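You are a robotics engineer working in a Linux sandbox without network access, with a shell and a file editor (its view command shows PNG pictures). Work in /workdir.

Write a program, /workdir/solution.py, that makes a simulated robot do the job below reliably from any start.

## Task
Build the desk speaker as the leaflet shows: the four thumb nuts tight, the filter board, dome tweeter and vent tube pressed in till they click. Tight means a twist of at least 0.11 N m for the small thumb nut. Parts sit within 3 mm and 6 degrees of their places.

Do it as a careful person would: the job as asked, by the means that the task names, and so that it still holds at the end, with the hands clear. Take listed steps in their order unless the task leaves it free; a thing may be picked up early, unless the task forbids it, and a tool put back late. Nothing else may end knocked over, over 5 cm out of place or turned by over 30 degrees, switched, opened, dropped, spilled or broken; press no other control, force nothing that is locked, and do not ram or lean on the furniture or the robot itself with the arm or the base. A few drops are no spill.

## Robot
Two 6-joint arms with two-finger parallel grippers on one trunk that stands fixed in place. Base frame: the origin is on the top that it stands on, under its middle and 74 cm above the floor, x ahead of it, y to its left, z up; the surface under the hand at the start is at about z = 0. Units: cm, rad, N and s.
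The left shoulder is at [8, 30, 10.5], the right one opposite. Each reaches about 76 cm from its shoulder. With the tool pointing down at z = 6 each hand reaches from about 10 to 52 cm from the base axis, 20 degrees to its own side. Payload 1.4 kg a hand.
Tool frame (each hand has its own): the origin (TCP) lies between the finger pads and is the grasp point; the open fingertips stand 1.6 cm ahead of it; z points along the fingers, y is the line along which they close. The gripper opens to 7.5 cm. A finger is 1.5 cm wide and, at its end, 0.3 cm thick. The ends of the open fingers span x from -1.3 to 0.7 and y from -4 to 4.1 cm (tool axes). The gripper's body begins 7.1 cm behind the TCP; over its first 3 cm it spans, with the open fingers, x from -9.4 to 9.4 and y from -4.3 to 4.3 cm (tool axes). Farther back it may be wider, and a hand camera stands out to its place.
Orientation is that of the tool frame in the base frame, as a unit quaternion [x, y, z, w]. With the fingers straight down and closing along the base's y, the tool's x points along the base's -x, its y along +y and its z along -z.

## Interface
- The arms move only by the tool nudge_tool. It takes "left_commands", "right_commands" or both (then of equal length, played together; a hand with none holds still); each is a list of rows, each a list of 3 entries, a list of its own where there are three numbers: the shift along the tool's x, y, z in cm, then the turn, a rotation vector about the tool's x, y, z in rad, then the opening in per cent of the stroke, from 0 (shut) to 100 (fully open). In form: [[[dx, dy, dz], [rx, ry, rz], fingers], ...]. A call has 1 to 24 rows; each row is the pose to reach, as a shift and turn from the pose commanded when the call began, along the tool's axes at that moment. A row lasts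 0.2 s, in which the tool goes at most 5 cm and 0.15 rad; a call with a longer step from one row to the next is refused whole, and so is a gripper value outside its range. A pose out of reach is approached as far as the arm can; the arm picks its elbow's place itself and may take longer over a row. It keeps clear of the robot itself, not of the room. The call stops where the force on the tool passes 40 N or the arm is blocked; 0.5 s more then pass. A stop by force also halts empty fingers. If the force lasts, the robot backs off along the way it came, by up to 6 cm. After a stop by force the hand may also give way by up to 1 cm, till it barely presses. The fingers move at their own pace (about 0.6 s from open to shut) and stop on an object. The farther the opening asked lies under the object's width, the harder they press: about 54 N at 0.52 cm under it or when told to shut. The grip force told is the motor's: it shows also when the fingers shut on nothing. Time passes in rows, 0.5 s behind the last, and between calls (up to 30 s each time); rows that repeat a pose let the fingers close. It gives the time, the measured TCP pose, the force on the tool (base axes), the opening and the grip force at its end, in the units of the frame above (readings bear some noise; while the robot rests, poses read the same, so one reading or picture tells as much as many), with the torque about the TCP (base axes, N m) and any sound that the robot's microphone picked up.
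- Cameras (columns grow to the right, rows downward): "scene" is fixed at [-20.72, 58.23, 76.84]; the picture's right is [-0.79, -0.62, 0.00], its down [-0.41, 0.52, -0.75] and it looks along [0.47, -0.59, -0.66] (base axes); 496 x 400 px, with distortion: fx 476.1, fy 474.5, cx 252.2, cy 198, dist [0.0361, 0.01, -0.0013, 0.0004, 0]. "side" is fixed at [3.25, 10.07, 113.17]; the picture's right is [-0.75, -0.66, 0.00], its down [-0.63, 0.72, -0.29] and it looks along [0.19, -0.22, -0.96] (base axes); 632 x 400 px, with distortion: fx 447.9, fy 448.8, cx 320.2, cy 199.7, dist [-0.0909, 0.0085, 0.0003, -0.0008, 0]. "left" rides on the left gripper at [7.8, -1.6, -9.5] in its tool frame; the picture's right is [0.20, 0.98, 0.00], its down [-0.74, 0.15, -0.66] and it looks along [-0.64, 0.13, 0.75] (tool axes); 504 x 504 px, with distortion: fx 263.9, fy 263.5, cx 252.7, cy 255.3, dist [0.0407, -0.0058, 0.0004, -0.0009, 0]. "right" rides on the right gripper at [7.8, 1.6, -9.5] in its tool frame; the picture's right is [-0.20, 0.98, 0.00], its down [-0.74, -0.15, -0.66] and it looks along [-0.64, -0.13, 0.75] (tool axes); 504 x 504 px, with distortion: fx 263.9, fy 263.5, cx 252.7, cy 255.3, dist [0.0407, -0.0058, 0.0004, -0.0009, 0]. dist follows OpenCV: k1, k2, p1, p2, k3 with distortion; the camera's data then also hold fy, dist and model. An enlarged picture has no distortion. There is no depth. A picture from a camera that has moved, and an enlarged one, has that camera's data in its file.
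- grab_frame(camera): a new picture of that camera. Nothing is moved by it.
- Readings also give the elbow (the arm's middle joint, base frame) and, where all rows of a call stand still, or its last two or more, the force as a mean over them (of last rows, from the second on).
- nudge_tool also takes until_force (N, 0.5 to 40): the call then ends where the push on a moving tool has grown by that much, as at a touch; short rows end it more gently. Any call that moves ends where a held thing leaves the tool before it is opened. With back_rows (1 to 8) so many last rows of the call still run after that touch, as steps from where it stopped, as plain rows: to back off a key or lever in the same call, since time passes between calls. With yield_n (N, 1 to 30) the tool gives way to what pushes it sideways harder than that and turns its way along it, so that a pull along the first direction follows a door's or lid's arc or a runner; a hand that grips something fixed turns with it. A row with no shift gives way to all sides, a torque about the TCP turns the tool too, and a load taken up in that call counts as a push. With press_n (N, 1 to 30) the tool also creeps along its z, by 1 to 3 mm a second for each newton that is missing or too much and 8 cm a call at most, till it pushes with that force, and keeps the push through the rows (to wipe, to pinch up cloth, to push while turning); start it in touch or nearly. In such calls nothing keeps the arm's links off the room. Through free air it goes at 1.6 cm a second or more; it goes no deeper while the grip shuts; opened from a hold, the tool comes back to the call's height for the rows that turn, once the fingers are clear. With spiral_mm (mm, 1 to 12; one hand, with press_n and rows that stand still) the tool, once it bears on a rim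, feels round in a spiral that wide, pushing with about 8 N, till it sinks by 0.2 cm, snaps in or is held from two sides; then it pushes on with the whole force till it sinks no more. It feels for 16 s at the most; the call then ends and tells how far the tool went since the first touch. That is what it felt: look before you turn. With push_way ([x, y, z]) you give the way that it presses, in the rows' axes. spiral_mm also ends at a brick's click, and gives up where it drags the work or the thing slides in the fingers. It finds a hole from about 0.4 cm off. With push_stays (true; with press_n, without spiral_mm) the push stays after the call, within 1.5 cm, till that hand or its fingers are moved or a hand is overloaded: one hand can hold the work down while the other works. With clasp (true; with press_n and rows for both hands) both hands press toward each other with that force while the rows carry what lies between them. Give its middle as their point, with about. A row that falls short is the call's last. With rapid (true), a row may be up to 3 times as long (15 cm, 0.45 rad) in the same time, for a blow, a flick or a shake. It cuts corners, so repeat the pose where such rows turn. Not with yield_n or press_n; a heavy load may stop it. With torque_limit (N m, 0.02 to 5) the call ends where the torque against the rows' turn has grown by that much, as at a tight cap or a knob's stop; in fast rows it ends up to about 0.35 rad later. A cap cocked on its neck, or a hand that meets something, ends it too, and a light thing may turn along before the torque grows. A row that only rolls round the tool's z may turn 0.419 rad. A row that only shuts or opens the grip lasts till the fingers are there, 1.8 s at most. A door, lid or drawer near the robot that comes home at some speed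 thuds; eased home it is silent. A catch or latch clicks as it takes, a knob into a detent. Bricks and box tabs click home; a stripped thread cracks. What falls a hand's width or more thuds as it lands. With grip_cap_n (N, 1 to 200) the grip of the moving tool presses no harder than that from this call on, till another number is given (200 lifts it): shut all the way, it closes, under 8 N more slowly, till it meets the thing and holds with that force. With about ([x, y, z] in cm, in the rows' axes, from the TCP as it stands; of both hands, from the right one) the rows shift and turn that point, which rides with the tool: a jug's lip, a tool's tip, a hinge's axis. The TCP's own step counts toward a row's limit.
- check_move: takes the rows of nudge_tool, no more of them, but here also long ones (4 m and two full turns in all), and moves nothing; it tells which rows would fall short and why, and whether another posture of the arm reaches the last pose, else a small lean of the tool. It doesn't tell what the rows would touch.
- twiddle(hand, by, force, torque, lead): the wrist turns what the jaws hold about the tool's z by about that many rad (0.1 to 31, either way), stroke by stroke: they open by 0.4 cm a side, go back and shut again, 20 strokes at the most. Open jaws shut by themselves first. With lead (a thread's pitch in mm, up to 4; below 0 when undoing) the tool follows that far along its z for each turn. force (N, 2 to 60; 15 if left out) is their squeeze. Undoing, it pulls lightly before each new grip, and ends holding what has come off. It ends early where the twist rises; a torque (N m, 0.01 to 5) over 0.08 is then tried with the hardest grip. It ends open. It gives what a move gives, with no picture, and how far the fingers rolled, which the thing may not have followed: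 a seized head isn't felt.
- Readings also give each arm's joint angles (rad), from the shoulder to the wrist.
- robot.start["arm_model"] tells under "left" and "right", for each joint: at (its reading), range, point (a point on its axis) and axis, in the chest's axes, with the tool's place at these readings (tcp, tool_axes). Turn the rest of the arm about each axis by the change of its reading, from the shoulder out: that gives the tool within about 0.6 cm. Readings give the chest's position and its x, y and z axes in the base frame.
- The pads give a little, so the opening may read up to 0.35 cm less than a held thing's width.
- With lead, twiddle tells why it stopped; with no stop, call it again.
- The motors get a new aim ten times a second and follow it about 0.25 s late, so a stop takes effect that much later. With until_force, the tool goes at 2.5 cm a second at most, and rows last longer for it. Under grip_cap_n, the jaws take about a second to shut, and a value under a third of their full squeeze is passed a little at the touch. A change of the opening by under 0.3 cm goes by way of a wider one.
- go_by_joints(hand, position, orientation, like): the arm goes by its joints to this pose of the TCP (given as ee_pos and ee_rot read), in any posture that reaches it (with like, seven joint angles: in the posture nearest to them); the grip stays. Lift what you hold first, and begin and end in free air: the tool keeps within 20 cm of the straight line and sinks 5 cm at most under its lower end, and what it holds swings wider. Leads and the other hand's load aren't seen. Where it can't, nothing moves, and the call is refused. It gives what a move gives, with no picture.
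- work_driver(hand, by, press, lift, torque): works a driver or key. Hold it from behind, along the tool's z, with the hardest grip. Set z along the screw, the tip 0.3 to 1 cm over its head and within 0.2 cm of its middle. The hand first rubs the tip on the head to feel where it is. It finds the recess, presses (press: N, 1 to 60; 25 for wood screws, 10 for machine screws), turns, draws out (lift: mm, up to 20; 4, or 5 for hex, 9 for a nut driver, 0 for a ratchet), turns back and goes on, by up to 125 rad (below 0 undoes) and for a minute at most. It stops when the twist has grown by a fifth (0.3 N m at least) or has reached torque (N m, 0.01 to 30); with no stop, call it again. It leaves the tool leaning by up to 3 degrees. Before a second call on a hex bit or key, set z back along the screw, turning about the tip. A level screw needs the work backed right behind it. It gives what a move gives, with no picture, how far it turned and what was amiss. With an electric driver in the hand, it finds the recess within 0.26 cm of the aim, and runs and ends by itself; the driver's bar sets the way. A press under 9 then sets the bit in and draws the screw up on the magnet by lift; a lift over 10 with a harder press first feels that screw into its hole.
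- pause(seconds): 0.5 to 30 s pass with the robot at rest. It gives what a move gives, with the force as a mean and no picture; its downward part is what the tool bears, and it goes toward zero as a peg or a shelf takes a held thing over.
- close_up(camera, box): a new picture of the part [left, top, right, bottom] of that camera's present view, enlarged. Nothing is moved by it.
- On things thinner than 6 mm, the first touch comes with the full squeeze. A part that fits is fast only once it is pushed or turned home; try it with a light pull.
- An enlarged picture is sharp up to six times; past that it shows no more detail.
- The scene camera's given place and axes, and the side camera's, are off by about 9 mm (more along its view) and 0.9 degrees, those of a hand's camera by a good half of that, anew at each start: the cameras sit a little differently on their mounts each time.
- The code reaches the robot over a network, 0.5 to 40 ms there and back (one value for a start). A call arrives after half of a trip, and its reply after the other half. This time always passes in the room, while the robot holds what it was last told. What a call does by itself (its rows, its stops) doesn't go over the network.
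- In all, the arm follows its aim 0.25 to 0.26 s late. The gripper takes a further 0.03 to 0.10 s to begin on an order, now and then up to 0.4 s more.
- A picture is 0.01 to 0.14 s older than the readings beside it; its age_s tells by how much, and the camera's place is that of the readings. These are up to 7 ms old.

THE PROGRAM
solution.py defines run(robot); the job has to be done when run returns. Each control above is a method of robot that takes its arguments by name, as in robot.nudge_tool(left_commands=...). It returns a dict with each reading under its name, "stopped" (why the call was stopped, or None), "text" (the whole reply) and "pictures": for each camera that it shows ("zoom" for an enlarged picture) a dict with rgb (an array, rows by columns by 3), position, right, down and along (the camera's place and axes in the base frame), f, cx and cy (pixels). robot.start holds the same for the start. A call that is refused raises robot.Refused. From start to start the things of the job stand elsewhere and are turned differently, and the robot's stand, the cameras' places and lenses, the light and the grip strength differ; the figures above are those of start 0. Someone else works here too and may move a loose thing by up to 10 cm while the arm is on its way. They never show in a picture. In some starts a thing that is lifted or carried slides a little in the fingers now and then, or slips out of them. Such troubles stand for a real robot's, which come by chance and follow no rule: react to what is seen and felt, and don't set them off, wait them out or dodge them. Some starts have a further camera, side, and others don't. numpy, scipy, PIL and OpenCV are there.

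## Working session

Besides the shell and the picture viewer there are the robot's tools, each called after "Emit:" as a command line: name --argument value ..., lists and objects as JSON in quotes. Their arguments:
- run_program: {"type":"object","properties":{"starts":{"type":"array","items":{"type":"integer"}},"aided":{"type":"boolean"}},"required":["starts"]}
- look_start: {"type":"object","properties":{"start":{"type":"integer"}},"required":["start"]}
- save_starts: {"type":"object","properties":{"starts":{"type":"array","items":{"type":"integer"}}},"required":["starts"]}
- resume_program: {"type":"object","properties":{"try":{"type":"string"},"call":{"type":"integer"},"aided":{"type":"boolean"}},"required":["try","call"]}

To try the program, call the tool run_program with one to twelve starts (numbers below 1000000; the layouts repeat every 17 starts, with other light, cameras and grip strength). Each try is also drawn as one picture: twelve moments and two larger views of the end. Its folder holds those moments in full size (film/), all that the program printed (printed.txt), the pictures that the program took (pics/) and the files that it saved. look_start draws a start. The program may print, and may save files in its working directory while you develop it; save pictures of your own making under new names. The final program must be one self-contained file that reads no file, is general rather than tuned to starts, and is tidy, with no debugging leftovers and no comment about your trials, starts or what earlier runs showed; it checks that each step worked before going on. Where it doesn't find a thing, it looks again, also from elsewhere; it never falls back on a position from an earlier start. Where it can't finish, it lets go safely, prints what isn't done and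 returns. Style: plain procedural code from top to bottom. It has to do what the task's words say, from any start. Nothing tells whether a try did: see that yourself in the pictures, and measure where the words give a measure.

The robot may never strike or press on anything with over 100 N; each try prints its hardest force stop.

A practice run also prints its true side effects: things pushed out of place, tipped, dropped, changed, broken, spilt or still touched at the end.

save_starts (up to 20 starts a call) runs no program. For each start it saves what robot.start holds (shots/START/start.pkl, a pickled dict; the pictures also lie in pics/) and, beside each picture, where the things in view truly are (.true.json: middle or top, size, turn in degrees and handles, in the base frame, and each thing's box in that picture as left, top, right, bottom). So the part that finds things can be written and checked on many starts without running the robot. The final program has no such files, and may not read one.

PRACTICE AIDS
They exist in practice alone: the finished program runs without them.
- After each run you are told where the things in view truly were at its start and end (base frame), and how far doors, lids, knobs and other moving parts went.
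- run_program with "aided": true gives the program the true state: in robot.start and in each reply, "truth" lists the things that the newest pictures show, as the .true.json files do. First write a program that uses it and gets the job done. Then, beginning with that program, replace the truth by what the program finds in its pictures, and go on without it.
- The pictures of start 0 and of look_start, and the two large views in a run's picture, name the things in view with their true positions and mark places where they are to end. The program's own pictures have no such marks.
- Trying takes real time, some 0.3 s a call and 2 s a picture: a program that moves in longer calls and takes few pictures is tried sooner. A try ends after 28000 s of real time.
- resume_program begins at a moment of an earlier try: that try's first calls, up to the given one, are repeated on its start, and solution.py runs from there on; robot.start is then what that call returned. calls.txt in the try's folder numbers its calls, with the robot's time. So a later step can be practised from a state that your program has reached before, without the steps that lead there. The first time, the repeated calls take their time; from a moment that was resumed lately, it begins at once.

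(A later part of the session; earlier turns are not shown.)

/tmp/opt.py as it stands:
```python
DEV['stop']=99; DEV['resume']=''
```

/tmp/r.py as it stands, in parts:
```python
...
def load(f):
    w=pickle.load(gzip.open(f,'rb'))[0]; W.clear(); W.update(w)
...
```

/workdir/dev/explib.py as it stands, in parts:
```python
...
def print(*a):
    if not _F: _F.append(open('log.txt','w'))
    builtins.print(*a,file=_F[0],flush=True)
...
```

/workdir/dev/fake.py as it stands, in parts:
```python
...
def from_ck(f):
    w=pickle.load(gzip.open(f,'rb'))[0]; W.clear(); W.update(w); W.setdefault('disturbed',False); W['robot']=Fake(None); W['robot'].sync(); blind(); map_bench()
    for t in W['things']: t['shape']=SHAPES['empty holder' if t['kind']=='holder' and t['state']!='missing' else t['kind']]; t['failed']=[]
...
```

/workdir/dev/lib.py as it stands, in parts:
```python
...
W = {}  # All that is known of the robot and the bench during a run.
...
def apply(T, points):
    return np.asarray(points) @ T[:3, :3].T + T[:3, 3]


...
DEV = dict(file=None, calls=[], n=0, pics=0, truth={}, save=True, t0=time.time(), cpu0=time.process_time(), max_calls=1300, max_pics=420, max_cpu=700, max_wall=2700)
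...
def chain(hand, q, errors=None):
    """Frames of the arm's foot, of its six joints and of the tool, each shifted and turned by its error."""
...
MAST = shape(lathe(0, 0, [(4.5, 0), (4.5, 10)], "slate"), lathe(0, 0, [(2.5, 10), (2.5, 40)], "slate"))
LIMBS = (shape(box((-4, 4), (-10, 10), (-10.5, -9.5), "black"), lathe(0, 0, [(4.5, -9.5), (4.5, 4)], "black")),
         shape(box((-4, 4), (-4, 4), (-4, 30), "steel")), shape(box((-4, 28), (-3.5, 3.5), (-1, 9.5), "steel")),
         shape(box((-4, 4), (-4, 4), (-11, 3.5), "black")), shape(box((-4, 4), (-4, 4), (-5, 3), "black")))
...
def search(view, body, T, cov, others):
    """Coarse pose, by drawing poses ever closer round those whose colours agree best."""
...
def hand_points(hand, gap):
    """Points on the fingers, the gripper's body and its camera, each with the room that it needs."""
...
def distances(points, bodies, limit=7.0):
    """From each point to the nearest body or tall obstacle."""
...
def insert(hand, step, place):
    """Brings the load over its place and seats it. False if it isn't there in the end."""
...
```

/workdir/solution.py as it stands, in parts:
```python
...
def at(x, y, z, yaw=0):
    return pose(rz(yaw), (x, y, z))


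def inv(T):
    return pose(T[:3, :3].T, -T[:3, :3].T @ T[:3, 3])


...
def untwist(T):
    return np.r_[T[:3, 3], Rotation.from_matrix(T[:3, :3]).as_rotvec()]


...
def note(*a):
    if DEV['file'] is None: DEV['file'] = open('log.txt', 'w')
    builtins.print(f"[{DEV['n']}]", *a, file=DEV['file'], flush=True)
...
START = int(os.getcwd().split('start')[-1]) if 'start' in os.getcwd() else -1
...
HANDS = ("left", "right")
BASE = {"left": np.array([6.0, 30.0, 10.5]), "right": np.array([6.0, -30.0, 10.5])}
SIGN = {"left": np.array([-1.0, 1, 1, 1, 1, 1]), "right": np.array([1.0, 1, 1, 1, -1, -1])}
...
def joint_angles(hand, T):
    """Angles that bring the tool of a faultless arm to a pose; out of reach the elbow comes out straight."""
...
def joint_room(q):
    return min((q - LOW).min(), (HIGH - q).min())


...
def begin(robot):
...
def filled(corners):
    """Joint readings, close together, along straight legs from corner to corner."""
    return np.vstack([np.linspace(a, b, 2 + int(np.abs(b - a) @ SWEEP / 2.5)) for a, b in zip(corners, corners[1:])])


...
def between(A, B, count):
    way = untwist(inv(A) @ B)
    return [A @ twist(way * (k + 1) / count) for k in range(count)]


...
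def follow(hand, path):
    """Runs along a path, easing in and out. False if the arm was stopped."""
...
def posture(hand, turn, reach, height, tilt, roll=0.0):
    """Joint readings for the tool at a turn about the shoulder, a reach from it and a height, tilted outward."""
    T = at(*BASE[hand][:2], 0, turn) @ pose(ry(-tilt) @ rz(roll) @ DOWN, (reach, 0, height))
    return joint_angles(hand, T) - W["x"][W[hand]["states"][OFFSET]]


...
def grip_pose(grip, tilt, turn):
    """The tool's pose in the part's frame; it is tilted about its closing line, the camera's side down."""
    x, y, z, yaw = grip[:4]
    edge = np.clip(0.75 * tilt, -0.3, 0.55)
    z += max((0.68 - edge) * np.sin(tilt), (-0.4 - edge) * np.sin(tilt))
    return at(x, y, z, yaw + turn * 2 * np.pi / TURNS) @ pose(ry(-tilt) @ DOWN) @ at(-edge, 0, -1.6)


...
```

View /tmp/a.png

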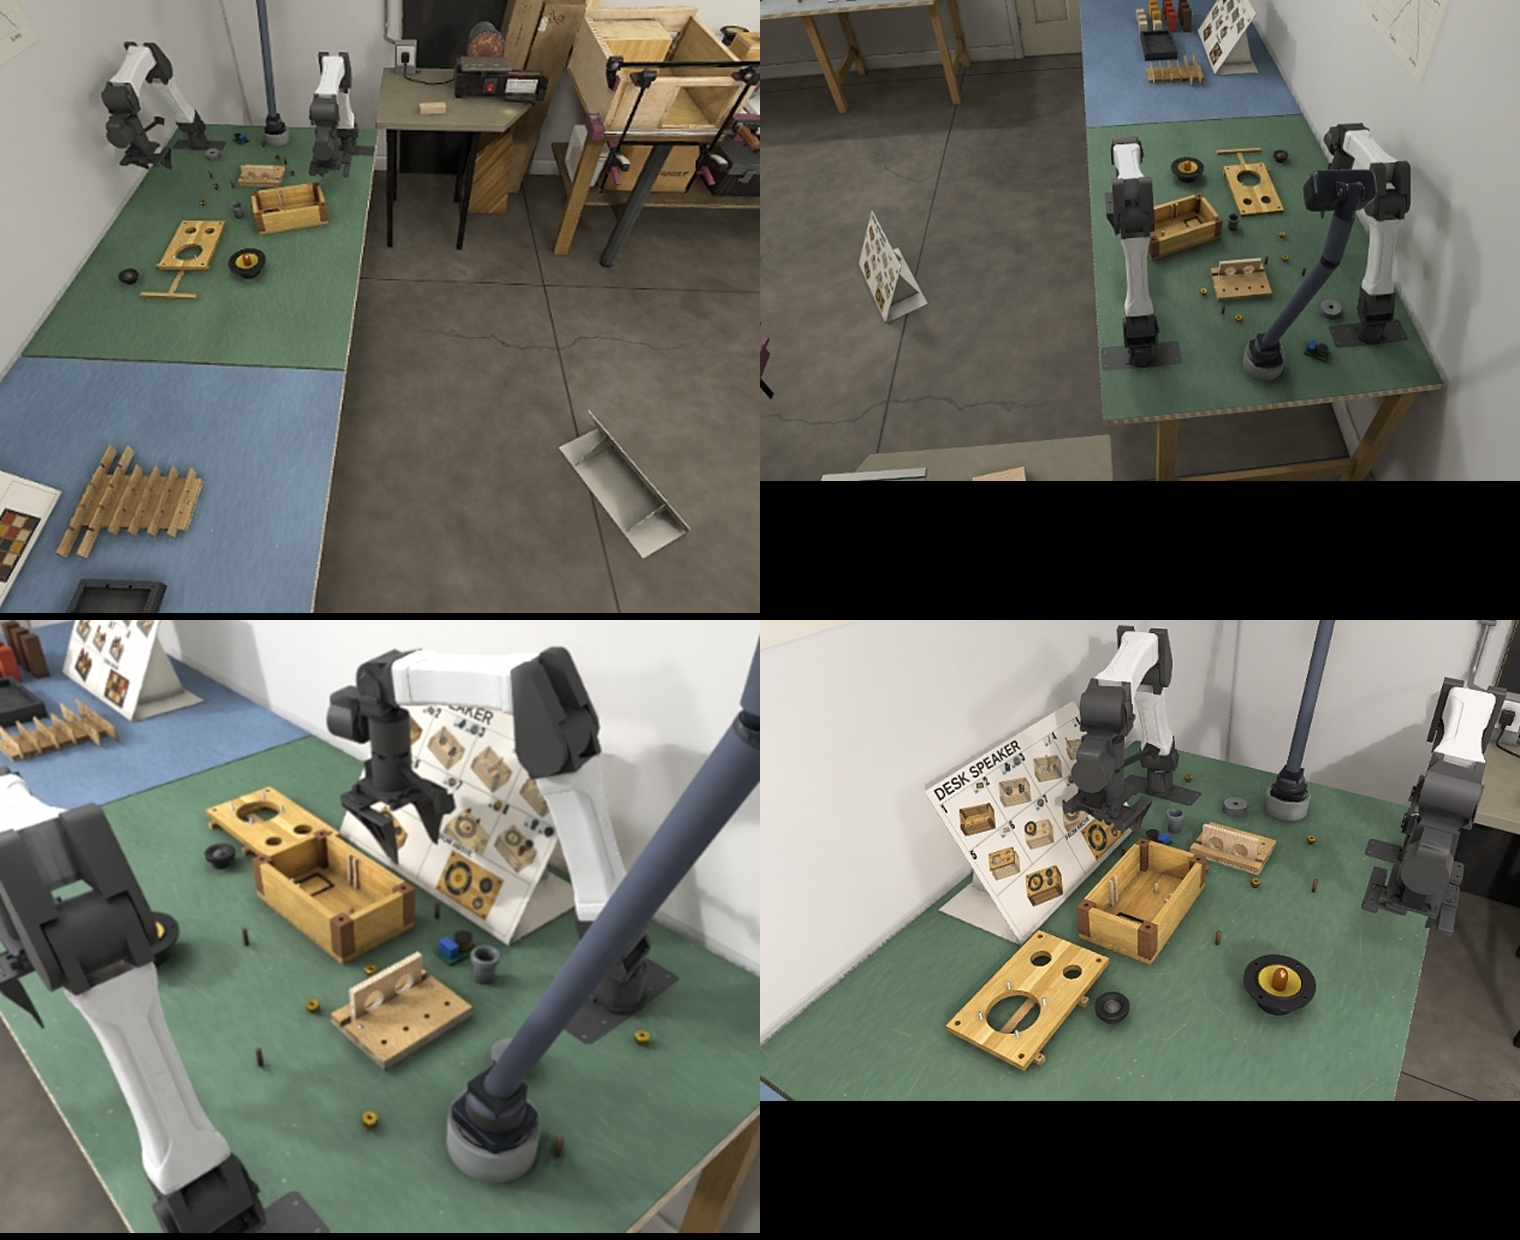

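```bash
cd /workdir; awk '/CHECKPOINT step 13/,/CHECKPOINT step 14/' runs/015_start77/log.txt | grep -E "ENTER|PUSH|PLACED|PRESS|until|snap|pop|PLAN" | cut -c1-250; echo; awk '/CHECKPOINT step 13/,/rss/' runs/015_start78/log.txt | grep -A400 ENTER | grep -v "^.*\] fit \|settle\| end " | cut -c1-230 | head -50; grep -h "PLACED \(board\|tube\|tweeter\)" runs/015_*/log.txt | cut -c1-160
```

```text
[225] PLAN tube ('left', 0, 16, 21, True, 0.89)
[241] ENTER tube 0 [-0.02 -0.01 -0.73] [0.14 0.2  0.03]
[242] nudge_tool left t=392.0 rows 11 {'until_force': 14} at [12.4  17.68 11.03] lag [ 0.02 -0.02 -3.01] F [0.3, -0.1, 0.1] gap 3.81 51.8  left hand out of reach, approached as far as the arm can: row 6 (row 6: the arm would meet the robot's body; sh
[242] PUSH tube [-0.05 -0.    0.72] [0.06 0.26 0.17]
[245] PLACED tube True [-0.    0.01  0.11] [-0.08 -0.09 -0.  ] False TRUE in cabinet [ 6.13 -3.46  7.2 ] foot [4.9, 9.4] yaw -39 tilt 0 cabinet [19.0, 20.4, 3.6] -128.0
[248] nudge_tool left t=399.9 rows 7 {'until_force': 18} at [12.48 17.61 11.11] lag [-0.07 -0.04 -3.04] F [-0.4, -0.5, 2.5] gap 3.12 0.1  left hand out of reach, approached as far as the arm can: row 2 (row 2: the arm would meet the robot's body; sho
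[248] PRESS tube 18 0.17849033843519102 False
[252] PLACED tube True [0.   0.01 0.11] [-0.08  0.01 -0.  ] False TRUE in cabinet [ 6.13 -3.46  7.2 ] foot [4.9, 9.4] yaw -39 tilt 0 cabinet [19.0, 20.4, 3.6] -128.0
[256] nudge_tool left t=410.8 rows 10 {'until_force': 25} at [12.42 17.56 11.1 ] lag [-0.04  0.01 -4.03] F [0.9, -0.8, 2.3] gap 3.12 0.1  left hand out of reach, approached as far as the arm can: row 3 (row 3: the arm would meet the robot's body; sho
[256] PRESS tube 25 0.1657088800373483 False
[260] PLACED tube True [0.   0.   0.12] [-0.05  0.06 -0.  ] False TRUE in cabinet [ 6.13 -3.46  7.2 ] foot [4.9, 9.4] yaw -39 tilt 0 cabinet [19.0, 20.4, 3.6] -128.0
[264] nudge_tool left t=421.7 rows 12 {'until_force': 32} at [12.44 17.6  11.09] lag [-0.08 -0.05 -5.04] F [0.0, -0.4, 2.6] gap 3.14 0.0  left hand out of reach, approached as far as the arm can: row 3 (row 3: the arm would meet the robot's body; sho
[264] PRESS tube 32 0.16652794760737244 False
[268] PLACED tube True [0.   0.01 0.12] [-0.11  0.02 -0.  ] False TRUE in cabinet [ 6.13 -3.46  7.2 ] foot [4.9, 9.4] yaw -39 tilt 0 cabinet [19.0, 20.4, 3.6] -128.0
[268] PLAN tube ('left', 0, 0, 19, True, 1.42)
[282] ENTER tube 0 [ 0.   -0.03 -0.79] [ 0.08  0.08 -0.02]
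[283] nudge_tool left t=448.1 rows 11 {'until_force': 14} at [12.46 17.51 10.13] lag [ 0.02 -0.05 -2.32] F [0.2, 1.9, -0.3] gap 3.84 51.9 stopped in row 10 (left hand): the force on the tool changed b heard: snap
[283] PUSH tube [-0.02  0.02  0.02] [-0.22 -0.01 -0.04]
[286] PLACED tube True [0.   0.   0.03] [-0.07 -0.07 -0.  ] True TRUE in cabinet [ 6.19 -3.54  7.1 ] foot [4.8, 9.3] yaw -9 tilt 0 cabinet [19.0, 20.4, 3.6] -128.0

[253] ENTER tube 0 [ 0.04  0.01 -0.92] [0.2  0.24 0.08]
[254] nudge_tool left t=494.8 rows 11 {'until_force': 14} at [38.94 11.15 10.18] lag [-0.01  0.01 -2.22] F [-0.4, -0.6, 10.2] gap 3.87 54.6  heard: snap
[255] nudge_tool left t=495.9 rows 3  at [38.92 11.13 10.21] lag [ 0.01  0.03 -1.55] F [-3.6, 3.1, 3.0] gap 3.87 53.8 
[255] PUSH tube [ 0.15 -0.07 -0.1 ] [-0.39 -1.65 -0.06]
[256] nudge_tool left t=497.3 rows 2  at [38.94 11.18 10.39] lag [-0.03 -0.06 -1.73] F [0.2, -0.2, 0.1] gap 4.75 0.1  heard: pop
[257] nudge_tool left t=499.1 rows 6  at [38.93 11.11 15.09] lag [ 0.01  0.08 -0.13] F [4.2, -2.0, 1.5] gap 4.75 0.1 
[258] PLACED tube True [ 0.   -0.   -0.01] [ 0.1  -0.12  0.  ] False TRUE in cabinet [ 6.14 -3.41  7.1 ] foot [4.8, 9.3] yaw 63 tilt 0 cabinet [34.2, 14.1, 3.6] 1.0
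[259] nudge_tool left t=500.7 rows 2  at [38.99 11.15 15.04] lag [-0.06  0.04 -0.09] F [0.8, -0.9, 0.2] gap 3.17 0.1 
[260] nudge_tool left t=503.4 rows 11  at [38.94 11.04 11.72] lag [-0.02  0.08 -0.16] F [0.7, -0.3, 0.0] gap 3.17 0.1 
[261] nudge_tool left t=505.8 rows 9  at [38.9  11.13 11.46] lag [-0.   -0.06  0.11] F [-4.4, 1.7, -3.3] gap 3.17 0.1 
[262] nudge_tool left t=507.7 rows 7 {'until_force': 18} at [38.9  11.07 10.98] lag [ 0.04  0.08 -2.94] F [1.9, -0.8, 13.9] gap 3.17 0.0  heard: snap
[263] nudge_tool left t=508.9 rows 3  at [38.9  11.09 11.04] lag [ 0.03  0.03 -1.89] F [-3.6, 2.4, 5.2] gap 3.17 0.2 
[263] PRESS tube 18 0.06744827061342917 True
[264] nudge_tool left t=510.4 rows 5  at [38.86 11.07 12.15] lag [0.08 0.09 0.01] F [-1.2, 0.5, -0.7] gap 3.17 0.0 
[265] nudge_tool left t=511.5 rows 2  at [38.89 11.09 12.18] lag [ 0.03  0.04 -0.02] F [-0.6, -0.1, -0.8] gap 4.78 0.1 
[266] nudge_tool left t=512.6 rows 3  at [38.87 11.04 14.94] lag [ 0.02  0.06 -0.01] F [-3.3, 1.9, -2.5] gap 4.78 0.0 
[267] PLACED tube True [ 0.   -0.   -0.01] [ 0.06 -0.01 -0.  ] True TRUE in cabinet [ 6.14 -3.41  7.1 ] foot [4.8, 9.3] yaw 63 tilt 0 cabinet [34.2, 14.1, 3.6] 1.0
[267] CHECKPOINT step 14 call 267 cpu 93 wall 801
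[268] bolts 89.25 0.06920075988911921 0.009894194830100603 3.8547962119741834
[268] leaflet 1.740814 (array([54., 23.]), np.float64(0.0))
[269] bolts 0.25 0.2329090446847874 0.019121343294064064 3.3391937129879357
[269] leaflet 1.7324419 (array([54., 22.]), np.float64(0.0))
[269] PLAN tweeter ('left', 0, 0, 0, True, 0.49)
[269] travel left [0.07 0.58 1.34 1.16 1.58 0.04] 28
[270] nudge_tool left t=517.2 rows 10  at [43.05 27.8   6.11] lag [-0.1   0.06 -0.37] F [1.3, -0.1, 1.0] gap 6.38 0.1 
[272] nudge_tool left t=520.0 rows 10  at [43.08 28.02  4.04] lag [-0.03  0.06 -0.05] F [-1.0, -0.1, -0.9] gap 6.38 0.0 
[273] nudge_tool left t=522.4 rows 9  at [43.03 28.21  3.56] lag [ 0.03 -0.14  0.05] F [-1.1, -0.6, 0.4] gap 6.38 0.0 
[274] nudge_tool left t=524.7 rows 9  at [43.08 28.05  3.56] lag [-0.02  0.15  0.05] F [-1.9, -0.3, -1.4] gap 6.38 0.1 
[275] nudge_tool left t=525.9 rows 2  at [43.09 28.06  3.59] lag [-0.02 -0.01 -0.03] F [-2.3, 0.2, 0.7] gap 5.06 53.7 
[276] nudge_tool left t=527.4 rows 5  at [43.09 28.1   7.09] lag [ 0.01 -0.09  0.51] F [-2.8, 0.1, -2.5] gap 5.06 53.9 
[277] travel left [0.37 0.51 1.16 1.41 1.57 0.1 ] 22
[278] nudge_tool left t=530.4 rows 10  at [39.05 17.4  13.11] lag [-0.03 -0.12 -0.11] F [-6.0, 2.2, -4.5] gap 5.06 54.0 
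[281] nudge_tool left t=533.2 rows 9  at [38.98 17.28 12.42] lag [-0.01  0.    0.2 ] F [-2.2, 0.6, -2.5] gap 5.06 54.1 
[283] nudge_tool left t=535.7 rows 9  at [38.97 17.24 12.22] lag [-0.01  0.03  0.11] F [-0.7, 0.4, -1.3] gap 5.06 54.5 
[284] nudge_tool left t=538.1 rows 9  at [38.94 17.26 12.52] lag [ 0.03 -0.   -0.18] F [-2.5, 1.1, -2.0] gap 5.06 54.1 
[285] nudge_tool left t=540.4 rows 9  at [38.97 17.3  12.2 ] lag [-0.03 -0.06  0.12] F [-0.5, 0.8, -1.8] gap 5.06 54.2 
[286] nudge_tool left t=541.8 rows 4  at [39.03 17.23 11.37] lag [-0.05  0.07 -0.14] F [0.8, -0.7, 0.3] gap 5.06 54.3 
[286] ENTER tweeter 0 [ 0.07 -0.02 -0.66] [ 0.03 -0.07  0.07]
[287] nudge_tool left t=543.9 rows 7 {'until_force': 14} at [38.89 17.26 10.36] lag [ 0.06 -0.02 -2.47] F [-3.3, 1.1, -1.2] gap 5.06 53.8 stopped in row 7 (left hand): the force on the tool changed by
[287] PUSH tweeter [ 0.01 -0.02  0.13] [-0.07 -1.31  0.2 ]
[288] nudge_tool left t=545.0 rows 2  at [38.98 17.22 10.22] lag [-0.02  0.08  0.16] F [-2.2, 0.7, -1.1] gap 5.95 0.1 
[289] nudge_tool left t=546.2 rows 3  at [38.99 17.26 12.74] lag [-0.03 -0.09  0.28] F [2.2, -0.9, 0.1] gap 5.95 0.1 
[290] PLACED tweeter True [-0.   -0.    0.05] [-0.06  0.05  0.  ] False TRUE in cabinet [6.15 2.69 8.1 ] foot [6.7, 9.4] yaw -159 tilt 0 cabinet [34.2, 14.1, 3.6] 1.0
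[291] nudge_tool left t=547.7 rows 2  at [38.97 17.22 12.75] lag [-0.02 -0.02  0.27] F [-0.5, -0.1, 0.9] gap 4.19 0.1 
[292] nudge_tool left t=550.3 rows 10  at [38.98 17.28 11.25] lag [-0.07 -0.05  0.26] F [-0.9, -0.4, -0.8] gap 4.19 0.0 
[293] nudge_tool left t=552.6 rows 9  at [38.89 17.24 11.46] lag [0.09 0.12 0.08] F [-0.4, 0.6, -2.1] gap 4.19 0.0 
[294] nudge_tool left t=554.5 rows 7 {'until_force': 18} at [38.97 17.23 10.93] lag [-0.05  0.03 -3.  ] F [1.3, -0.7, 13.5] gap 4.18 0.0  heard: snap
[295] nudge_tool left t=555.7 rows 3  at [38.94 17.17 11.01] lag [-0.01  0.11 -2.01] F [0.2, -0.5, 7.2] gap 4.18 0.1 
[295] PRESS tweeter 18 0.12651435014904067 True
[296] nudge_tool left t=557.5 rows 6  at [38.89 17.22 12.13] lag [ 0.03  0.02 -0.07] F [-2.1, -0.1, -1.0] gap 4.19 0.0 
[113] PLACED board True [-0.01  0.03 -0.05] [-0.16 -0.45 -0.55] True TRUE in cabinet [ 6.2  -0.02  2.5 ] foot [1.2, 3.8] yaw 0 tilt 0 cabinet [48.5, 15.0, 3.6] 
[101] PLACED board None [-0.  0.  0.] [-0. -0.  0.] True TRUE in cabinet [ 6.2  -0.11  2.5 ] foot [1.2, 3.8] yaw -1 tilt 0 cabinet [47.0, -12.4, 3.6] 1.0
[108] PLACED board True [ 0.02  0.   -0.02] [-0.33  0.67  0.3 ] True TRUE in cabinet [ 6.2  -0.02  2.5 ] foot [1.2, 3.8] yaw 0 tilt 0 cabinet [48.5, 15.0, 3.6] 
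[103] PLACED board None [ 0.   -0.    0.01] [0. 0. 0.] True TRUE in cabinet [ 6.2  -0.01  2.5 ] foot [1.2, 3.8] yaw 0 tilt 0 cabinet [47.0, -12.4, 3.6] 1.0
[58] PLACED board None [0. 0. 0.] [0. 0. 0.] True TRUE in cabinet [ 6.24 -0.    2.5 ] foot [1.2, 3.8] yaw -1 tilt 0 cabinet [16.0, -3.7, 3.6] 78.0
[217] PLACED tube True [ 0.01 -0.   -0.01] [ 0.09  0.05 -0.  ] True TRUE in cabinet [ 6.24 -3.38  7.1 ] foot [4.8, 9.3] yaw 45 tilt 0 cabinet [16.0, -3.7, 3.6] 
[239] PLACED tweeter True [ 0.01  0.   -0.06] [-0.06  0.11 -0.  ] True TRUE in cabinet [6.38 2.69 8.  ] foot [6.6, 9.3] yaw -152 tilt 0 cabinet [16.0, -3.7, 3.6
[59] PLACED board True [ 0.03 -0.01  0.02] [-0.2   0.41  0.33] True TRUE in cabinet [6.26 0.03 2.5 ] foot [1.2, 3.8] yaw 0 tilt 0 cabinet [24.6, 1.9, 3.6] -82.0
[253] PLACED tube True [0. 0. 0.] [ 0.   -0.06 -0.  ] True TRUE in cabinet [ 6.29 -3.41  7.1 ] foot [4.8, 9.3] yaw 162 tilt 0 cabinet [24.6, 1.9, 3.6] -82.0
[277] PLACED tweeter True [ 0.    0.   -0.02] [-0.09 -0.    0.  ] True TRUE in cabinet [6.24 2.76 8.  ] foot [6.6, 9.3] yaw 245 tilt 0 cabinet [24.6, 1.9, 3.6] 
[84] PLACED board True [-0.01 -0.01 -0.06] [0.63 0.29 0.12] True TRUE in cabinet [ 6.22 -0.04  2.5 ] foot [1.2, 3.8] yaw 0 tilt 0 cabinet [31.1, 26.1, 3.6] 5.0
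[249] PLACED tube True [-0.    0.    0.01] [ 0.03 -0.11 -0.  ] True TRUE in cabinet [ 6.12 -3.45  7.1 ] foot [4.8, 9.3] yaw 54 tilt 0 cabinet [31.1, 26.1, 3.6] 
[271] PLACED tweeter True [ 0.01 -0.   -0.02] [-0.04  0.16 -0.  ] True TRUE in cabinet [6.16 2.67 8.  ] foot [6.6, 9.3] yaw 173 tilt 0 cabinet [31.1, 26.1, 3.6]
[77] PLACED board None [ 0. -0.  0.] [-0.  0.  0.] True TRUE in cabinet [6.23 0.06 2.5 ] foot [1.2, 3.8] yaw 0 tilt 0 cabinet [18.9, -12.8, 3.6] 95.0
[67] PLACED board None [-0.  0.  0.] [ 0. -0. -0.] True TRUE in cabinet [ 6.21 -0.08  2.5 ] foot [1.2, 3.8] yaw 0 tilt 0 cabinet [33.7, 24.2, 3.6] -92.0
[94] PLACED board True [-0.01  0.   -0.06] [-0.02 -0.35  0.35] True TRUE in cabinet [ 6.17 -0.04  2.5 ] foot [1.2, 3.8] yaw 0 tilt 0 cabinet [22.9, -4.9, 3.6] -
[234] PLACED tube True [ 0.01  0.   -0.  ] [0.12 0.03 0.  ] True TRUE in cabinet [ 6.16 -3.58  7.1 ] foot [4.8, 9.3] yaw 75 tilt 0 cabinet [22.9, -4.9, 3.6] -8.
[258] PLACED tweeter True [ 0.01 -0.   -0.03] [-0.03  0.12  0.  ] True TRUE in cabinet [6.2  2.59 8.  ] foot [6.6, 9.3] yaw -119 tilt 0 cabinet [22.9, -4.9, 3.6
[78] PLACED board True [-0.   -0.   -0.03] [ 0.09  0.02 -0.34] True TRUE in cabinet [ 6.26 -0.06  2.5 ] foot [1.2, 3.8] yaw -1 tilt 0 cabinet [19.0, 20.4, 3.6] 
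[245] PLACED tube True [-0.    0.01  0.11] [-0.08 -0.09 -0.  ] False TRUE in cabinet [ 6.13 -3.46  7.2 ] foot [4.9, 9.4] yaw -39 tilt 0 cabinet [19.0, 20.4, 3.6
[252] PLACED tube True [0.   0.01 0.11] [-0.08  0.01 -0.  ] False TRUE in cabinet [ 6.13 -3.46  7.2 ] foot [4.9, 9.4] yaw -39 tilt 0 cabinet [19.0, 20.4, 3.6] -
[260] PLACED tube True [0.   0.   0.12] [-0.05  0.06 -0.  ] False TRUE in cabinet [ 6.13 -3.46  7.2 ] foot [4.9, 9.4] yaw -39 tilt 0 cabinet [19.0, 20.4, 3.6] -
[268] PLACED tube True [0.   0.01 0.12] [-0.11  0.02 -0.  ] False TRUE in cabinet [ 6.13 -3.46  7.2 ] foot [4.9, 9.4] yaw -39 tilt 0 cabinet [19.0, 20.4, 3.6] -
[286] PLACED tube True [0.   0.   0.03] [-0.07 -0.07 -0.  ] True TRUE in cabinet [ 6.19 -3.54  7.1 ] foot [4.8, 9.3] yaw -9 tilt 0 cabinet [19.0, 20.4, 3.6] -12
[311] PLACED tweeter True [ 0.01  0.   -0.01] [-0.12  0.08  0.  ] True TRUE in cabinet [6.23 2.58 8.  ] foot [6.6, 9.3] yaw 191 tilt 0 cabinet [19.0, 20.4, 3.6]
[94] PLACED board True [-0.01  0.01 -0.03] [ 0.4   0.29 -0.07] True TRUE in cabinet [ 6.2  -0.01  2.5 ] foot [1.2, 3.8] yaw 0 tilt 0 cabinet [34.2, 14.1, 3.6] 1
[258] PLACED tube True [ 0.   -0.   -0.01] [ 0.1  -0.12  0.  ] False TRUE in cabinet [ 6.14 -3.41  7.1 ] foot [4.8, 9.3] yaw 63 tilt 0 cabinet [34.2, 14.1, 3.6]
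[267] PLACED tube True [ 0.   -0.   -0.01] [ 0.06 -0.01 -0.  ] True TRUE in cabinet [ 6.14 -3.41  7.1 ] foot [4.8, 9.3] yaw 63 tilt 0 cabinet [34.2, 14.1, 3.6] 
[290] PLACED tweeter True [-0.   -0.    0.05] [-0.06  0.05  0.  ] False TRUE in cabinet [6.15 2.69 8.1 ] foot [6.7, 9.4] yaw -159 tilt 0 cabinet [34.2, 14.1, 3.
[299] PLACED tweeter True [ 0.01 -0.01 -0.04] [-0.05  0.2   0.  ] True TRUE in cabinet [6.25 2.69 8.  ] foot [6.6, 9.3] yaw -159 tilt 0 cabinet [34.2, 14.1, 3.6
```

```bash
cd /workdir; cat > /tmp/t4.py <<'E'
import sys,glob,re; sys.path.insert(0,'/workdir/dev')
from fake import *
lib.DEV['file']=open('/dev/null','w')
from_ck('runs/015_start77/ck0.pkl'); W['x'][:]=0
rows=[];near=[]
for f in sorted(glob.glob('runs/01[2-5]_start*/calls.pkl')):
    for n,(name,a,r) in enumerate(pickle.load(open(f,'rb'))):
        if name!='nudge_tool': continue
        h='left' if 'left_commands' in a else 'right'; q=np.delete(np.array(r[h+'_joint angles']),2); fr=chain(h,q)
        pts=hand_points(h,r[h+'_finger_gap']); P=apply(fr[-1],pts[:,:3]); L=list(zip(LIMBS,fr[[0,2,3,4,5]]))
        W['to tall']=W['to tall']*0+99
        d0=distances(P,L[:1],7); d1=distances(P,L[1:2],7); dm=distances(P,[(MAST,np.eye(4))],7)
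        s=f"{f[5:16]} {n+1} {h} tcp {fr[-1,:3,3].round(1)} q {q.round(2)} base {d0.min():.1f} {pts[d0.argmin(),:3].round(1)} upper {d1.min():.1f} mast {dm.min():.1f}"
        if 'would meet' in r['text']: print(s,re.search(r'would meet[^)]*',r['text'])[0][:110])
        elif min(d0.min(),d1.min(),dm.min())<2.2: near.append((min(d0.min(),d1.min(),dm.min()),s))
print(); 
for d,s in sorted(near)[:14]: print(s)
E
python3 /tmp/t4.py | cut -c1-260
```

```text
012_start0/ 160 right tcp [ 13.8 -23.4   9.4] q [ 0.68 -0.52  2.33  1.31  1.58  0.08] base 1.8 [ 5.   1.4 -7.1] upper -2.6 mast 7.0 would meet the robot's body; short by 0.6 cm and 0.0 rad
014_start51 180 right tcp [ 14.  -23.3   9.1] q [ 0.68 -0.52  2.34  1.29  1.58  0.08] base 1.5 [ 5.   1.4 -7.1] upper -2.6 mast 7.0 would meet the robot's body; short by 0.4 cm and 0.0 rad
014_start52 463 left tcp [ 36.7 -13.5   5.5] q [ 0.96  0.99  0.64  1.15  1.56 -0.04] base 7.0 [ 0.7 -1.5  1.6] upper 7.0 mast 7.0 would meet the other arm; short by 1.2 cm and 0.017 rad
014_start52 464 left tcp [ 36.7 -13.7   5.5] q [ 0.96  1.    0.63  1.15  1.56 -0.04] base 7.0 [ 0.7 -1.5  1.6] upper 7.0 mast 7.0 would meet the other arm; short by 0.7 cm and 0.017 rad
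014_start60 293 right tcp [ 6.8 -2.2  7. ] q [1.36 0.35 1.71 1.28 1.4  0.53] base 7.0 [ 0.7 -1.1  1.6] upper 7.0 mast 0.5 would meet the robot's body; short by 0.5 cm and 0.017 rad
014_start60 307 right tcp [ 9.3 15.9 13.9] q [1.49 0.65 0.89 1.27 1.57 0.09] base 7.0 [ 0.7 -0.3  1.6] upper 7.0 mast 2.1 would meet the other arm; short by 0.5 cm and 0.017 rad
014_start60 308 right tcp [ 9.2 15.9 13.9] q [1.49 0.65 0.89 1.27 1.57 0.09] base 7.0 [ 0.7 -0.3  1.6] upper 7.0 mast 2.0 would meet the other arm; short by 0.3 cm and 0.017 rad
014_start66 165 left tcp [18.1 31.5  9. ] q [-0.15 -0.42  2.29  1.26  1.54 -0.02] base 2.4 [ 9.9  0.2 -8. ] upper -1.9 mast 7.0 would meet the robot's body; short by 0.6 cm and 0.0 rad
015_start19 116 left tcp [ 17.2 -20.5   7.3] q [1.35 0.74 1.04 0.9  1.57 0.04] base 7.0 [ 0.7 -3.2  1.6] upper 7.0 mast 7.0 would meet the other arm; short by 1.3 cm and 0.0 rad
015_start19 117 left tcp [ 15.3 -21.2   7.4] q [1.39 0.75 1.02 0.91 1.58 0.07] base 7.0 [ 0.7 -3.2  1.6] upper 7.0 mast 7.0 would meet the other arm; short by 0.6 cm and 0.0 rad
015_start19 121 left tcp [ 14.2 -22.4   4.8] q [ 1.37  0.96  0.72  1.18  1.21 -0.95] base 7.0 [ 0.7 -3.2  1.6] upper 7.0 mast 7.0 would meet the other arm; short by 0.6 cm and 0.0 rad
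015_start19 122 left tcp [ 14.1 -22.4   4.6] q [ 1.37  0.96  0.73  1.17  1.2  -0.95] base 7.0 [ 0.7 -3.2  1.6] upper 7.0 mast 7.0 would meet the other arm; short by 0.9 cm and 0.0 rad
015_start19 123 left tcp [ 14.1 -22.4   4.6] q [ 1.37  0.96  0.73  1.17  1.2  -0.95] base 7.0 [ 0.7 -3.2  1.6] upper 7.0 mast 7.0 would meet the robot's body; short by 0.6 cm and 0.0 rad
015_start19 124 left tcp [ 14.1 -22.4   4.6] q [ 1.37  0.96  0.73  1.17  1.2  -0.95] base 7.0 [ 0.7 -3.2  1.6] upper 7.0 mast 7.0 would meet the robot's body; short by 0.5 cm and 0.0 rad
015_start36 111 left tcp [ 13.7 -21.3   9.2] q [1.42 0.72 1.01 0.93 1.6  0.1 ] base 7.0 [ 0.7 -3.3  1.6] upper 7.0 mast 6.1 would meet the other arm; short by 0.3 cm and 0.0 rad
015_start36 112 left tcp [ 13.7 -21.3   9.2] q [1.42 0.72 1.01 0.93 1.6  0.1 ] base 7.0 [ 0.7 -3.3  1.6] upper 7.0 mast 6.1 would meet the other arm; short by 0.8 cm and 0.0 rad
015_start36 115 left tcp [ 14.1 -21.9   6. ] q [ 1.38  0.85  0.88  1.03  1.28 -0.66] base 7.0 [ 0.7 -3.3  1.6] upper 7.0 mast 7.0 would meet the robot's body; short by 0.9 cm and 0.0 rad
015_start36 116 left tcp [ 14.1 -21.8   5.6] q [ 1.38  0.85  0.9   1.03  1.28 -0.66] base 7.0 [ 0.7 -3.3  1.6] upper 7.0 mast 7.0 would meet the robot's body; short by 0.7 cm and 0.0 rad
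015_start36 117 left tcp [ 14.2 -21.9   5.7] q [ 1.38  0.85  0.9   1.03  1.28 -0.66] base 7.0 [ 0.7 -3.3  1.6] upper 7.0 mast 7.0 would meet the robot's body; short by 1.0 cm and 0.0 rad
015_start36 118 left tcp [ 14.2 -21.9   5.7] q [ 1.38  0.85  0.9   1.03  1.28 -0.66] base 7.0 [ 0.7 -3.3  1.6] upper 7.0 mast 7.0 would meet the robot's body; short by 1.0 cm and 0.0 rad
015_start36 122 left tcp [ 13.  -21.1   8.7] q [1.47 0.86 0.76 1.22 1.88 0.91] base 7.0 [ 0.7 -3.2  1.6] upper 7.0 mast 7.0 would meet the other arm; short by 0.4 cm and 0.0 rad
015_start36 123 left tcp [ 12.9 -21.2   8.6] q [1.47 0.86 0.75 1.22 1.88 0.91] base 7.0 [ 0.7 -3.2  1.6] upper 7.0 mast 7.0 would meet the other arm; short by 0.6 cm and 0.0 rad
015_start36 126 left tcp [ 14.  -22.2   4.7] q [ 1.37  0.94  0.76  1.15  1.2  -0.94] base 7.0 [ 0.7 -3.2  1.6] upper 7.0 mast 7.0 would meet the other arm; short by 1.0 cm and 0.0 rad
015_start36 127 left tcp [ 14.  -22.2   4.7] q [ 1.37  0.94  0.76  1.15  1.2  -0.94] base 7.0 [ 0.7 -3.2  1.6] upper 7.0 mast 7.0 would meet the other arm; short by 1.1 cm and 0.017 rad
015_start36 128 left tcp [ 14.  -22.2   4.7] q [ 1.37  0.94  0.76  1.15  1.2  -0.94] base 7.0 [ 0.7 -3.2  1.6] upper 7.0 mast 7.0 would meet the other arm; short by 1.1 cm and 0.017 rad
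015_start36 129 left tcp [ 14.  -22.2   4.7] q [ 1.37  0.94  0.76  1.15  1.2  -0.94] base 7.0 [ 0.7 -3.2  1.6] upper 7.0 mast 7.0 would meet the other arm; short by 1.1 cm and 0.017 rad
015_start68 140 left tcp [24.5 -7.9 10.8] q [ 1.16  0.65  1.02  1.47  1.43 -1.36] base 7.0 [ 0.7 -2.8  1.6] upper 7.0 mast 7.0 would meet the other arm; short by 1.0 cm and 0.035 rad
015_start68 141 left tcp [23.7 -8.4 12.6] q [ 1.18  0.58  1.05  1.42  1.43 -1.27] base 7.0 [ 0.7 -2.8  1.6] upper 7.0 mast 7.0 would meet the other arm; short by 0.7 cm and 0.035 rad
015_start68 158 left tcp [ 21.5 -10.   11.7] q [1.16 0.68 0.92 1.45 1.68 0.96] base 7.0 [ 0.7 -2.9  1.6] upper 7.0 mast 7.0 would meet the other arm; short by 1.2 cm and 0.035 rad
015_start68 159 left tcp [ 21.6 -10.   11.7] q [1.16 0.68 0.92 1.45 1.68 0.96] base 7.0 [ 0.7 -2.9  1.6] upper 7.0 mast 7.0 would meet the other arm; short by 0.4 cm and 0.017 rad
015_start68 177 left tcp [23.3 -8.6 10. ] q [1.16 0.57 1.17 1.27 1.82 1.02] base 7.0 [ 0.7 -2.9  1.6] upper 7.0 mast 7.0 would meet the other arm; short by 2.6 cm and 0.035 rad
015_start68 178 left tcp [21.8 -8.7 12.2] q [1.18 0.55 1.12 1.36 1.79 1.14] base 7.0 [ 0.7 -2.9  1.6] upper 7.0 mast 7.0 would meet the other arm; short by 0.3 cm and 0.017 rad
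015_start68 202 left tcp [19.8 -8.3 12.9] q [1.18 0.54 1.1  1.47 1.71 1.41] base 7.0 [ 0.7 -2.8  1.6] upper 7.0 mast 7.0 would meet the other arm; short by 2.8 cm and 0.052 rad
015_start68 203 left tcp [20.  -7.9 14.3] q [1.18 0.52 1.07 1.5  1.73 1.42] base 7.0 [ 0.7 -2.8  1.6] upper 7.0 mast 7.0 would meet the other arm; short by 2.5 cm and 0.052 rad
015_start77 126 right tcp [ 6.4 -3.2  5. ] q [ 1.08 -0.2   2.53  0.6   1.02  1.88] base 5.7 [-9.4 -4.2 -7.1] upper 7.0 mast 0.8 would meet the robot's body; short by 0.4 cm and 0.0 rad
015_start77 128 right tcp [ 6.4 -3.1  4.9] q [ 1.08 -0.19  2.53  0.6   1.01  1.89] base 5.7 [-9.4 -4.2 -7.1] upper 7.0 mast 0.8 would meet the robot's body; short by 0.8 cm and 0.0 rad
015_start77 129 right tcp [ 6.4 -3.1  4.9] q [ 1.08 -0.19  2.53  0.6   1.01  1.89] base 5.7 [-9.4 -4.2 -7.1] upper 7.0 mast 0.8 would meet the robot's body; short by 0.7 cm and 0.0 rad
015_start77 130 right tcp [ 6.4 -3.1  4.9] q [ 1.08 -0.19  2.53  0.6   1.01  1.89] base 5.7 [-9.4 -4.2 -7.1] upper 7.0 mast 0.8 would meet the robot's body; short by 0.8 cm and 0.0 rad
015_start77 242 left tcp [12.6 18.4 11.1] q [ 1.03 -0.63  2.3   1.22  1.51 -0.14] base 1.8 [ 9.9  0.2 -8. ] upper -1.5 mast 7.0 would meet the robot's body; short by 0.6 cm and 0.0 rad
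015_start77 248 left tcp [12.7 18.3 11.2] q [ 1.04 -0.63  2.3   1.21  1.52 -0.14] base 1.8 [ 9.9  0.2 -8. ] upper -1.4 mast 7.0 would meet the robot's body; short by 0.4 cm and 0.0 rad
015_start77 256 left tcp [12.6 18.2 11.2] q [ 1.04 -0.63  2.3   1.21  1.52 -0.14] base 1.8 [ 9.9  0.2 -8. ] upper -1.4 mast 7.0 would meet the robot's body; short by 0.6 cm and 0.0 rad
015_start77 264 left tcp [12.7 18.3 11.2] q [ 1.04 -0.62  2.29  1.22  1.52 -0.14] base 1.9 [ 9.9  0.2 -8. ] upper -1.4 mast 7.0 would meet the robot's body; short by 0.7 cm and 0.0 rad

014_start51 181 right tcp [ 14.  -23.3   9. ] q [ 0.68 -0.52  2.34  1.29  1.58  0.08] base 1.5 [ 5.   1.4 -7.1] upper -2.7 mast 7.0
014_start51 182 right tcp [ 14.  -23.2   9. ] q [ 0.68 -0.52  2.34  1.29  1.58  0.08] base 1.5 [ 5.   1.4 -7.1] upper -2.7 mast 7.0
012_start0/ 161 right tcp [ 13.8 -23.4   9.4] q [ 0.68 -0.52  2.33  1.31  1.58  0.08] base 1.8 [ 5.   1.4 -7.1] upper -2.6 mast 7.0
014_start51 179 right tcp [ 14.  -23.3  10.2] q [ 0.68 -0.52  2.29  1.34  1.58  0.08] base 2.7 [ 5.   1.4 -7.1] upper -2.2 mast 7.0
012_start0/ 159 right tcp [ 13.9 -23.4  10.6] q [ 0.68 -0.52  2.28  1.36  1.58  0.08] base 3.0 [ 5.   1.4 -7.1] upper -2.1 mast 7.0
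014_start66 166 left tcp [18.1 31.5  9. ] q [-0.15 -0.42  2.29  1.26  1.54 -0.02] base 2.4 [ 9.9  0.2 -8. ] upper -1.9 mast 7.0
014_start51 177 right tcp [ 14.  -23.3  11.1] q [ 0.68 -0.52  2.26  1.37  1.58  0.08] base 3.5 [ 5.   1.4 -7.1] upper -1.9 mast 7.0
014_start51 178 right tcp [ 13.9 -23.3  11.2] q [ 0.68 -0.52  2.25  1.38  1.58  0.08] base 3.6 [ 5.   1.4 -7.1] upper -1.8 mast 7.0
012_start0/ 158 right tcp [ 13.9 -23.4  11.6] q [ 0.68 -0.52  2.24  1.4   1.58  0.08] base 4.0 [ 5.   1.4 -7.1] upper -1.7 mast 7.0
014_start51 175 right tcp [ 13.9 -23.2  11.5] q [ 0.69 -0.51  2.24  1.39  1.58  0.09] base 3.9 [ 5.   1.4 -7.1] upper -1.7 mast 7.0
014_start51 183 right tcp [ 14.  -23.3  11.5] q [ 0.68 -0.52  2.24  1.39  1.58  0.08] base 4.0 [ 5.   1.4 -7.1] upper -1.6 mast 7.0
012_start0/ 156 right tcp [ 14.  -23.3  11.8] q [ 0.69 -0.52  2.23  1.4   1.59  0.09] base 4.2 [ 5.   1.4 -7.1] upper -1.5 mast 7.0
015_start77 243 left tcp [12.6 18.4 11.1] q [ 1.03 -0.63  2.3   1.22  1.51 -0.14] base 1.8 [ 9.9  0.2 -8. ] upper -1.5 mast 7.0
012_start0/ 162 right tcp [ 13.8 -23.4  12.1] q [ 0.68 -0.52  2.22  1.42  1.58  0.08] base 4.6 [ 5.   1.4 -7.1] upper -1.4 mast 7.0
```

```bash
cd /workdir; cat dev/go.sh dev/build.py; cat > /tmp/probe.py <<'E'

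def run(robot):
    begin(robot); rng = np.random.default_rng(START); out = []
    far = {h: posture(h, 0.7 * (1 if h == 'left' else -1), 30, 26, 0.6) for h in HANDS}
    for h in HANDS: follow(h, filled([W[h]['q'], far[h]]))
    def probe(tag, h, T):
        high = at(0, 0, 4) @ T @ at(0, 0, -4); q0, q1 = W[h]['q'], joint_angles(h, high)
        if min(joint_room(q1), joint_room(joint_angles(h, T))) < 0.02: return False
        mid = posture(h, SIGN[h][0] * q1[0], 22, 14, 0.0); mid0 = posture(h, SIGN[h][0] * q0[0], 22, 14, 0.0)
        qs = [mid0, *np.linspace(mid0, mid, 7)[1:], *np.linspace(mid, q1, 5)[1:]]
        poses = [chain(h, q)[-1] for q in qs] + between(high, T, 12)
        rows = [[r[:3].tolist(), r[3:].tolist(), 40] for r in (untwist(inv(W[h]['aimed']) @ P) for P in poses)]
        try: r = robot.check_move(**{h + '_commands': rows}); text = r['text']
        except robot.Refused as e: text = 'REFUSED ' + str(e)
        out.append((tag, h, poses, text)); return True
    def batch(tag, h, n, place, tilts):
        k = 0
        for _ in range(20000):
            x, y, z = place()
            k += probe(tag, h, at(x, y, 0) @ grip_pose((0, 0, z, 0), np.radians(rng.choice(tilts)), rng.integers(24)))
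            if k >= n: break
    ring = lambda c, r0, r1, a0, a1, z0, z1: (lambda: (lambda r, a: (c[0] + r * np.cos(a), c[1] + r * np.sin(a), rng.uniform(z0, z1)))(rng.uniform(r0, r1), rng.uniform(a0, a1)))
    tilts = [-32, -24, -16, -8, 0, 0, 8, 16, 24, 32, 40]
    if START % 3 == 0:
        batch('dowel', 'right', 150, lambda: (-5.7, -4.6, 2.0), tilts + [48, -40]); batch('nut', 'right', 150, lambda: (-1.2, -25.6, 0.45), tilts + [-40])
    elif START % 3 == 1:
        batch('own', 'right', 300, ring(BASE['right'], 7, 16, -0.3, 1.5, 0.5, 10), tilts)
    else:
        batch('mast', 'right', 150, ring((0, 0), 5.5, 12, -2.6, 0, 0.5, 9), tilts); batch('other', 'right', 150, ring(BASE['left'], 9, 19, -1.3, -0.3, 0.5, 9), tilts)
    pickle.dump((out, {h: W[h]['q'] for h in HANDS}), open('probe.pkl', 'wb'))
    for o in out[:6]: note(o[0], o[3])
E
dev/go.sh 99 "" /tmp/probe.py; tail -3 solution.py
```

```text
#!/bin/bash
# go.sh [stop] [resume pickle]  -> dev build
echo "DEV['stop']=${1:-99}; DEV['resume']='$2'" > /tmp/opt.py
cd /workdir && python3 dev/build.py dev /tmp/opt.py ${@:3}
import sys,glob,re
mode=sys.argv[1] if len(sys.argv)>1 else 'dev'
parts=[open(f).read().rstrip('\n') for f in sorted(glob.glob('/workdir/src/*.py'))]
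if mode!='final': parts.insert(1,open('/workdir/dev/devlib.py').read())
parts+=[open(f).read() for f in sys.argv[2:]]
s='\n\n\n'.join(parts)+'\n'
s=''.join(l for l in s.splitlines(True) if not l.rstrip().endswith('#DEV' if mode=='final' else '#FINAL')).replace('  #FINAL','')
compile(s,'solution.py','exec')
open('/workdir/dev/lib.py' if mode=='lib' else '/workdir/solution.py','w').write(s)
    pickle.dump((out, {h: W[h]['q'] for h in HANDS}), open('probe.pkl', 'wb'))
    for o in out[:6]: note(o[0], o[3])
```

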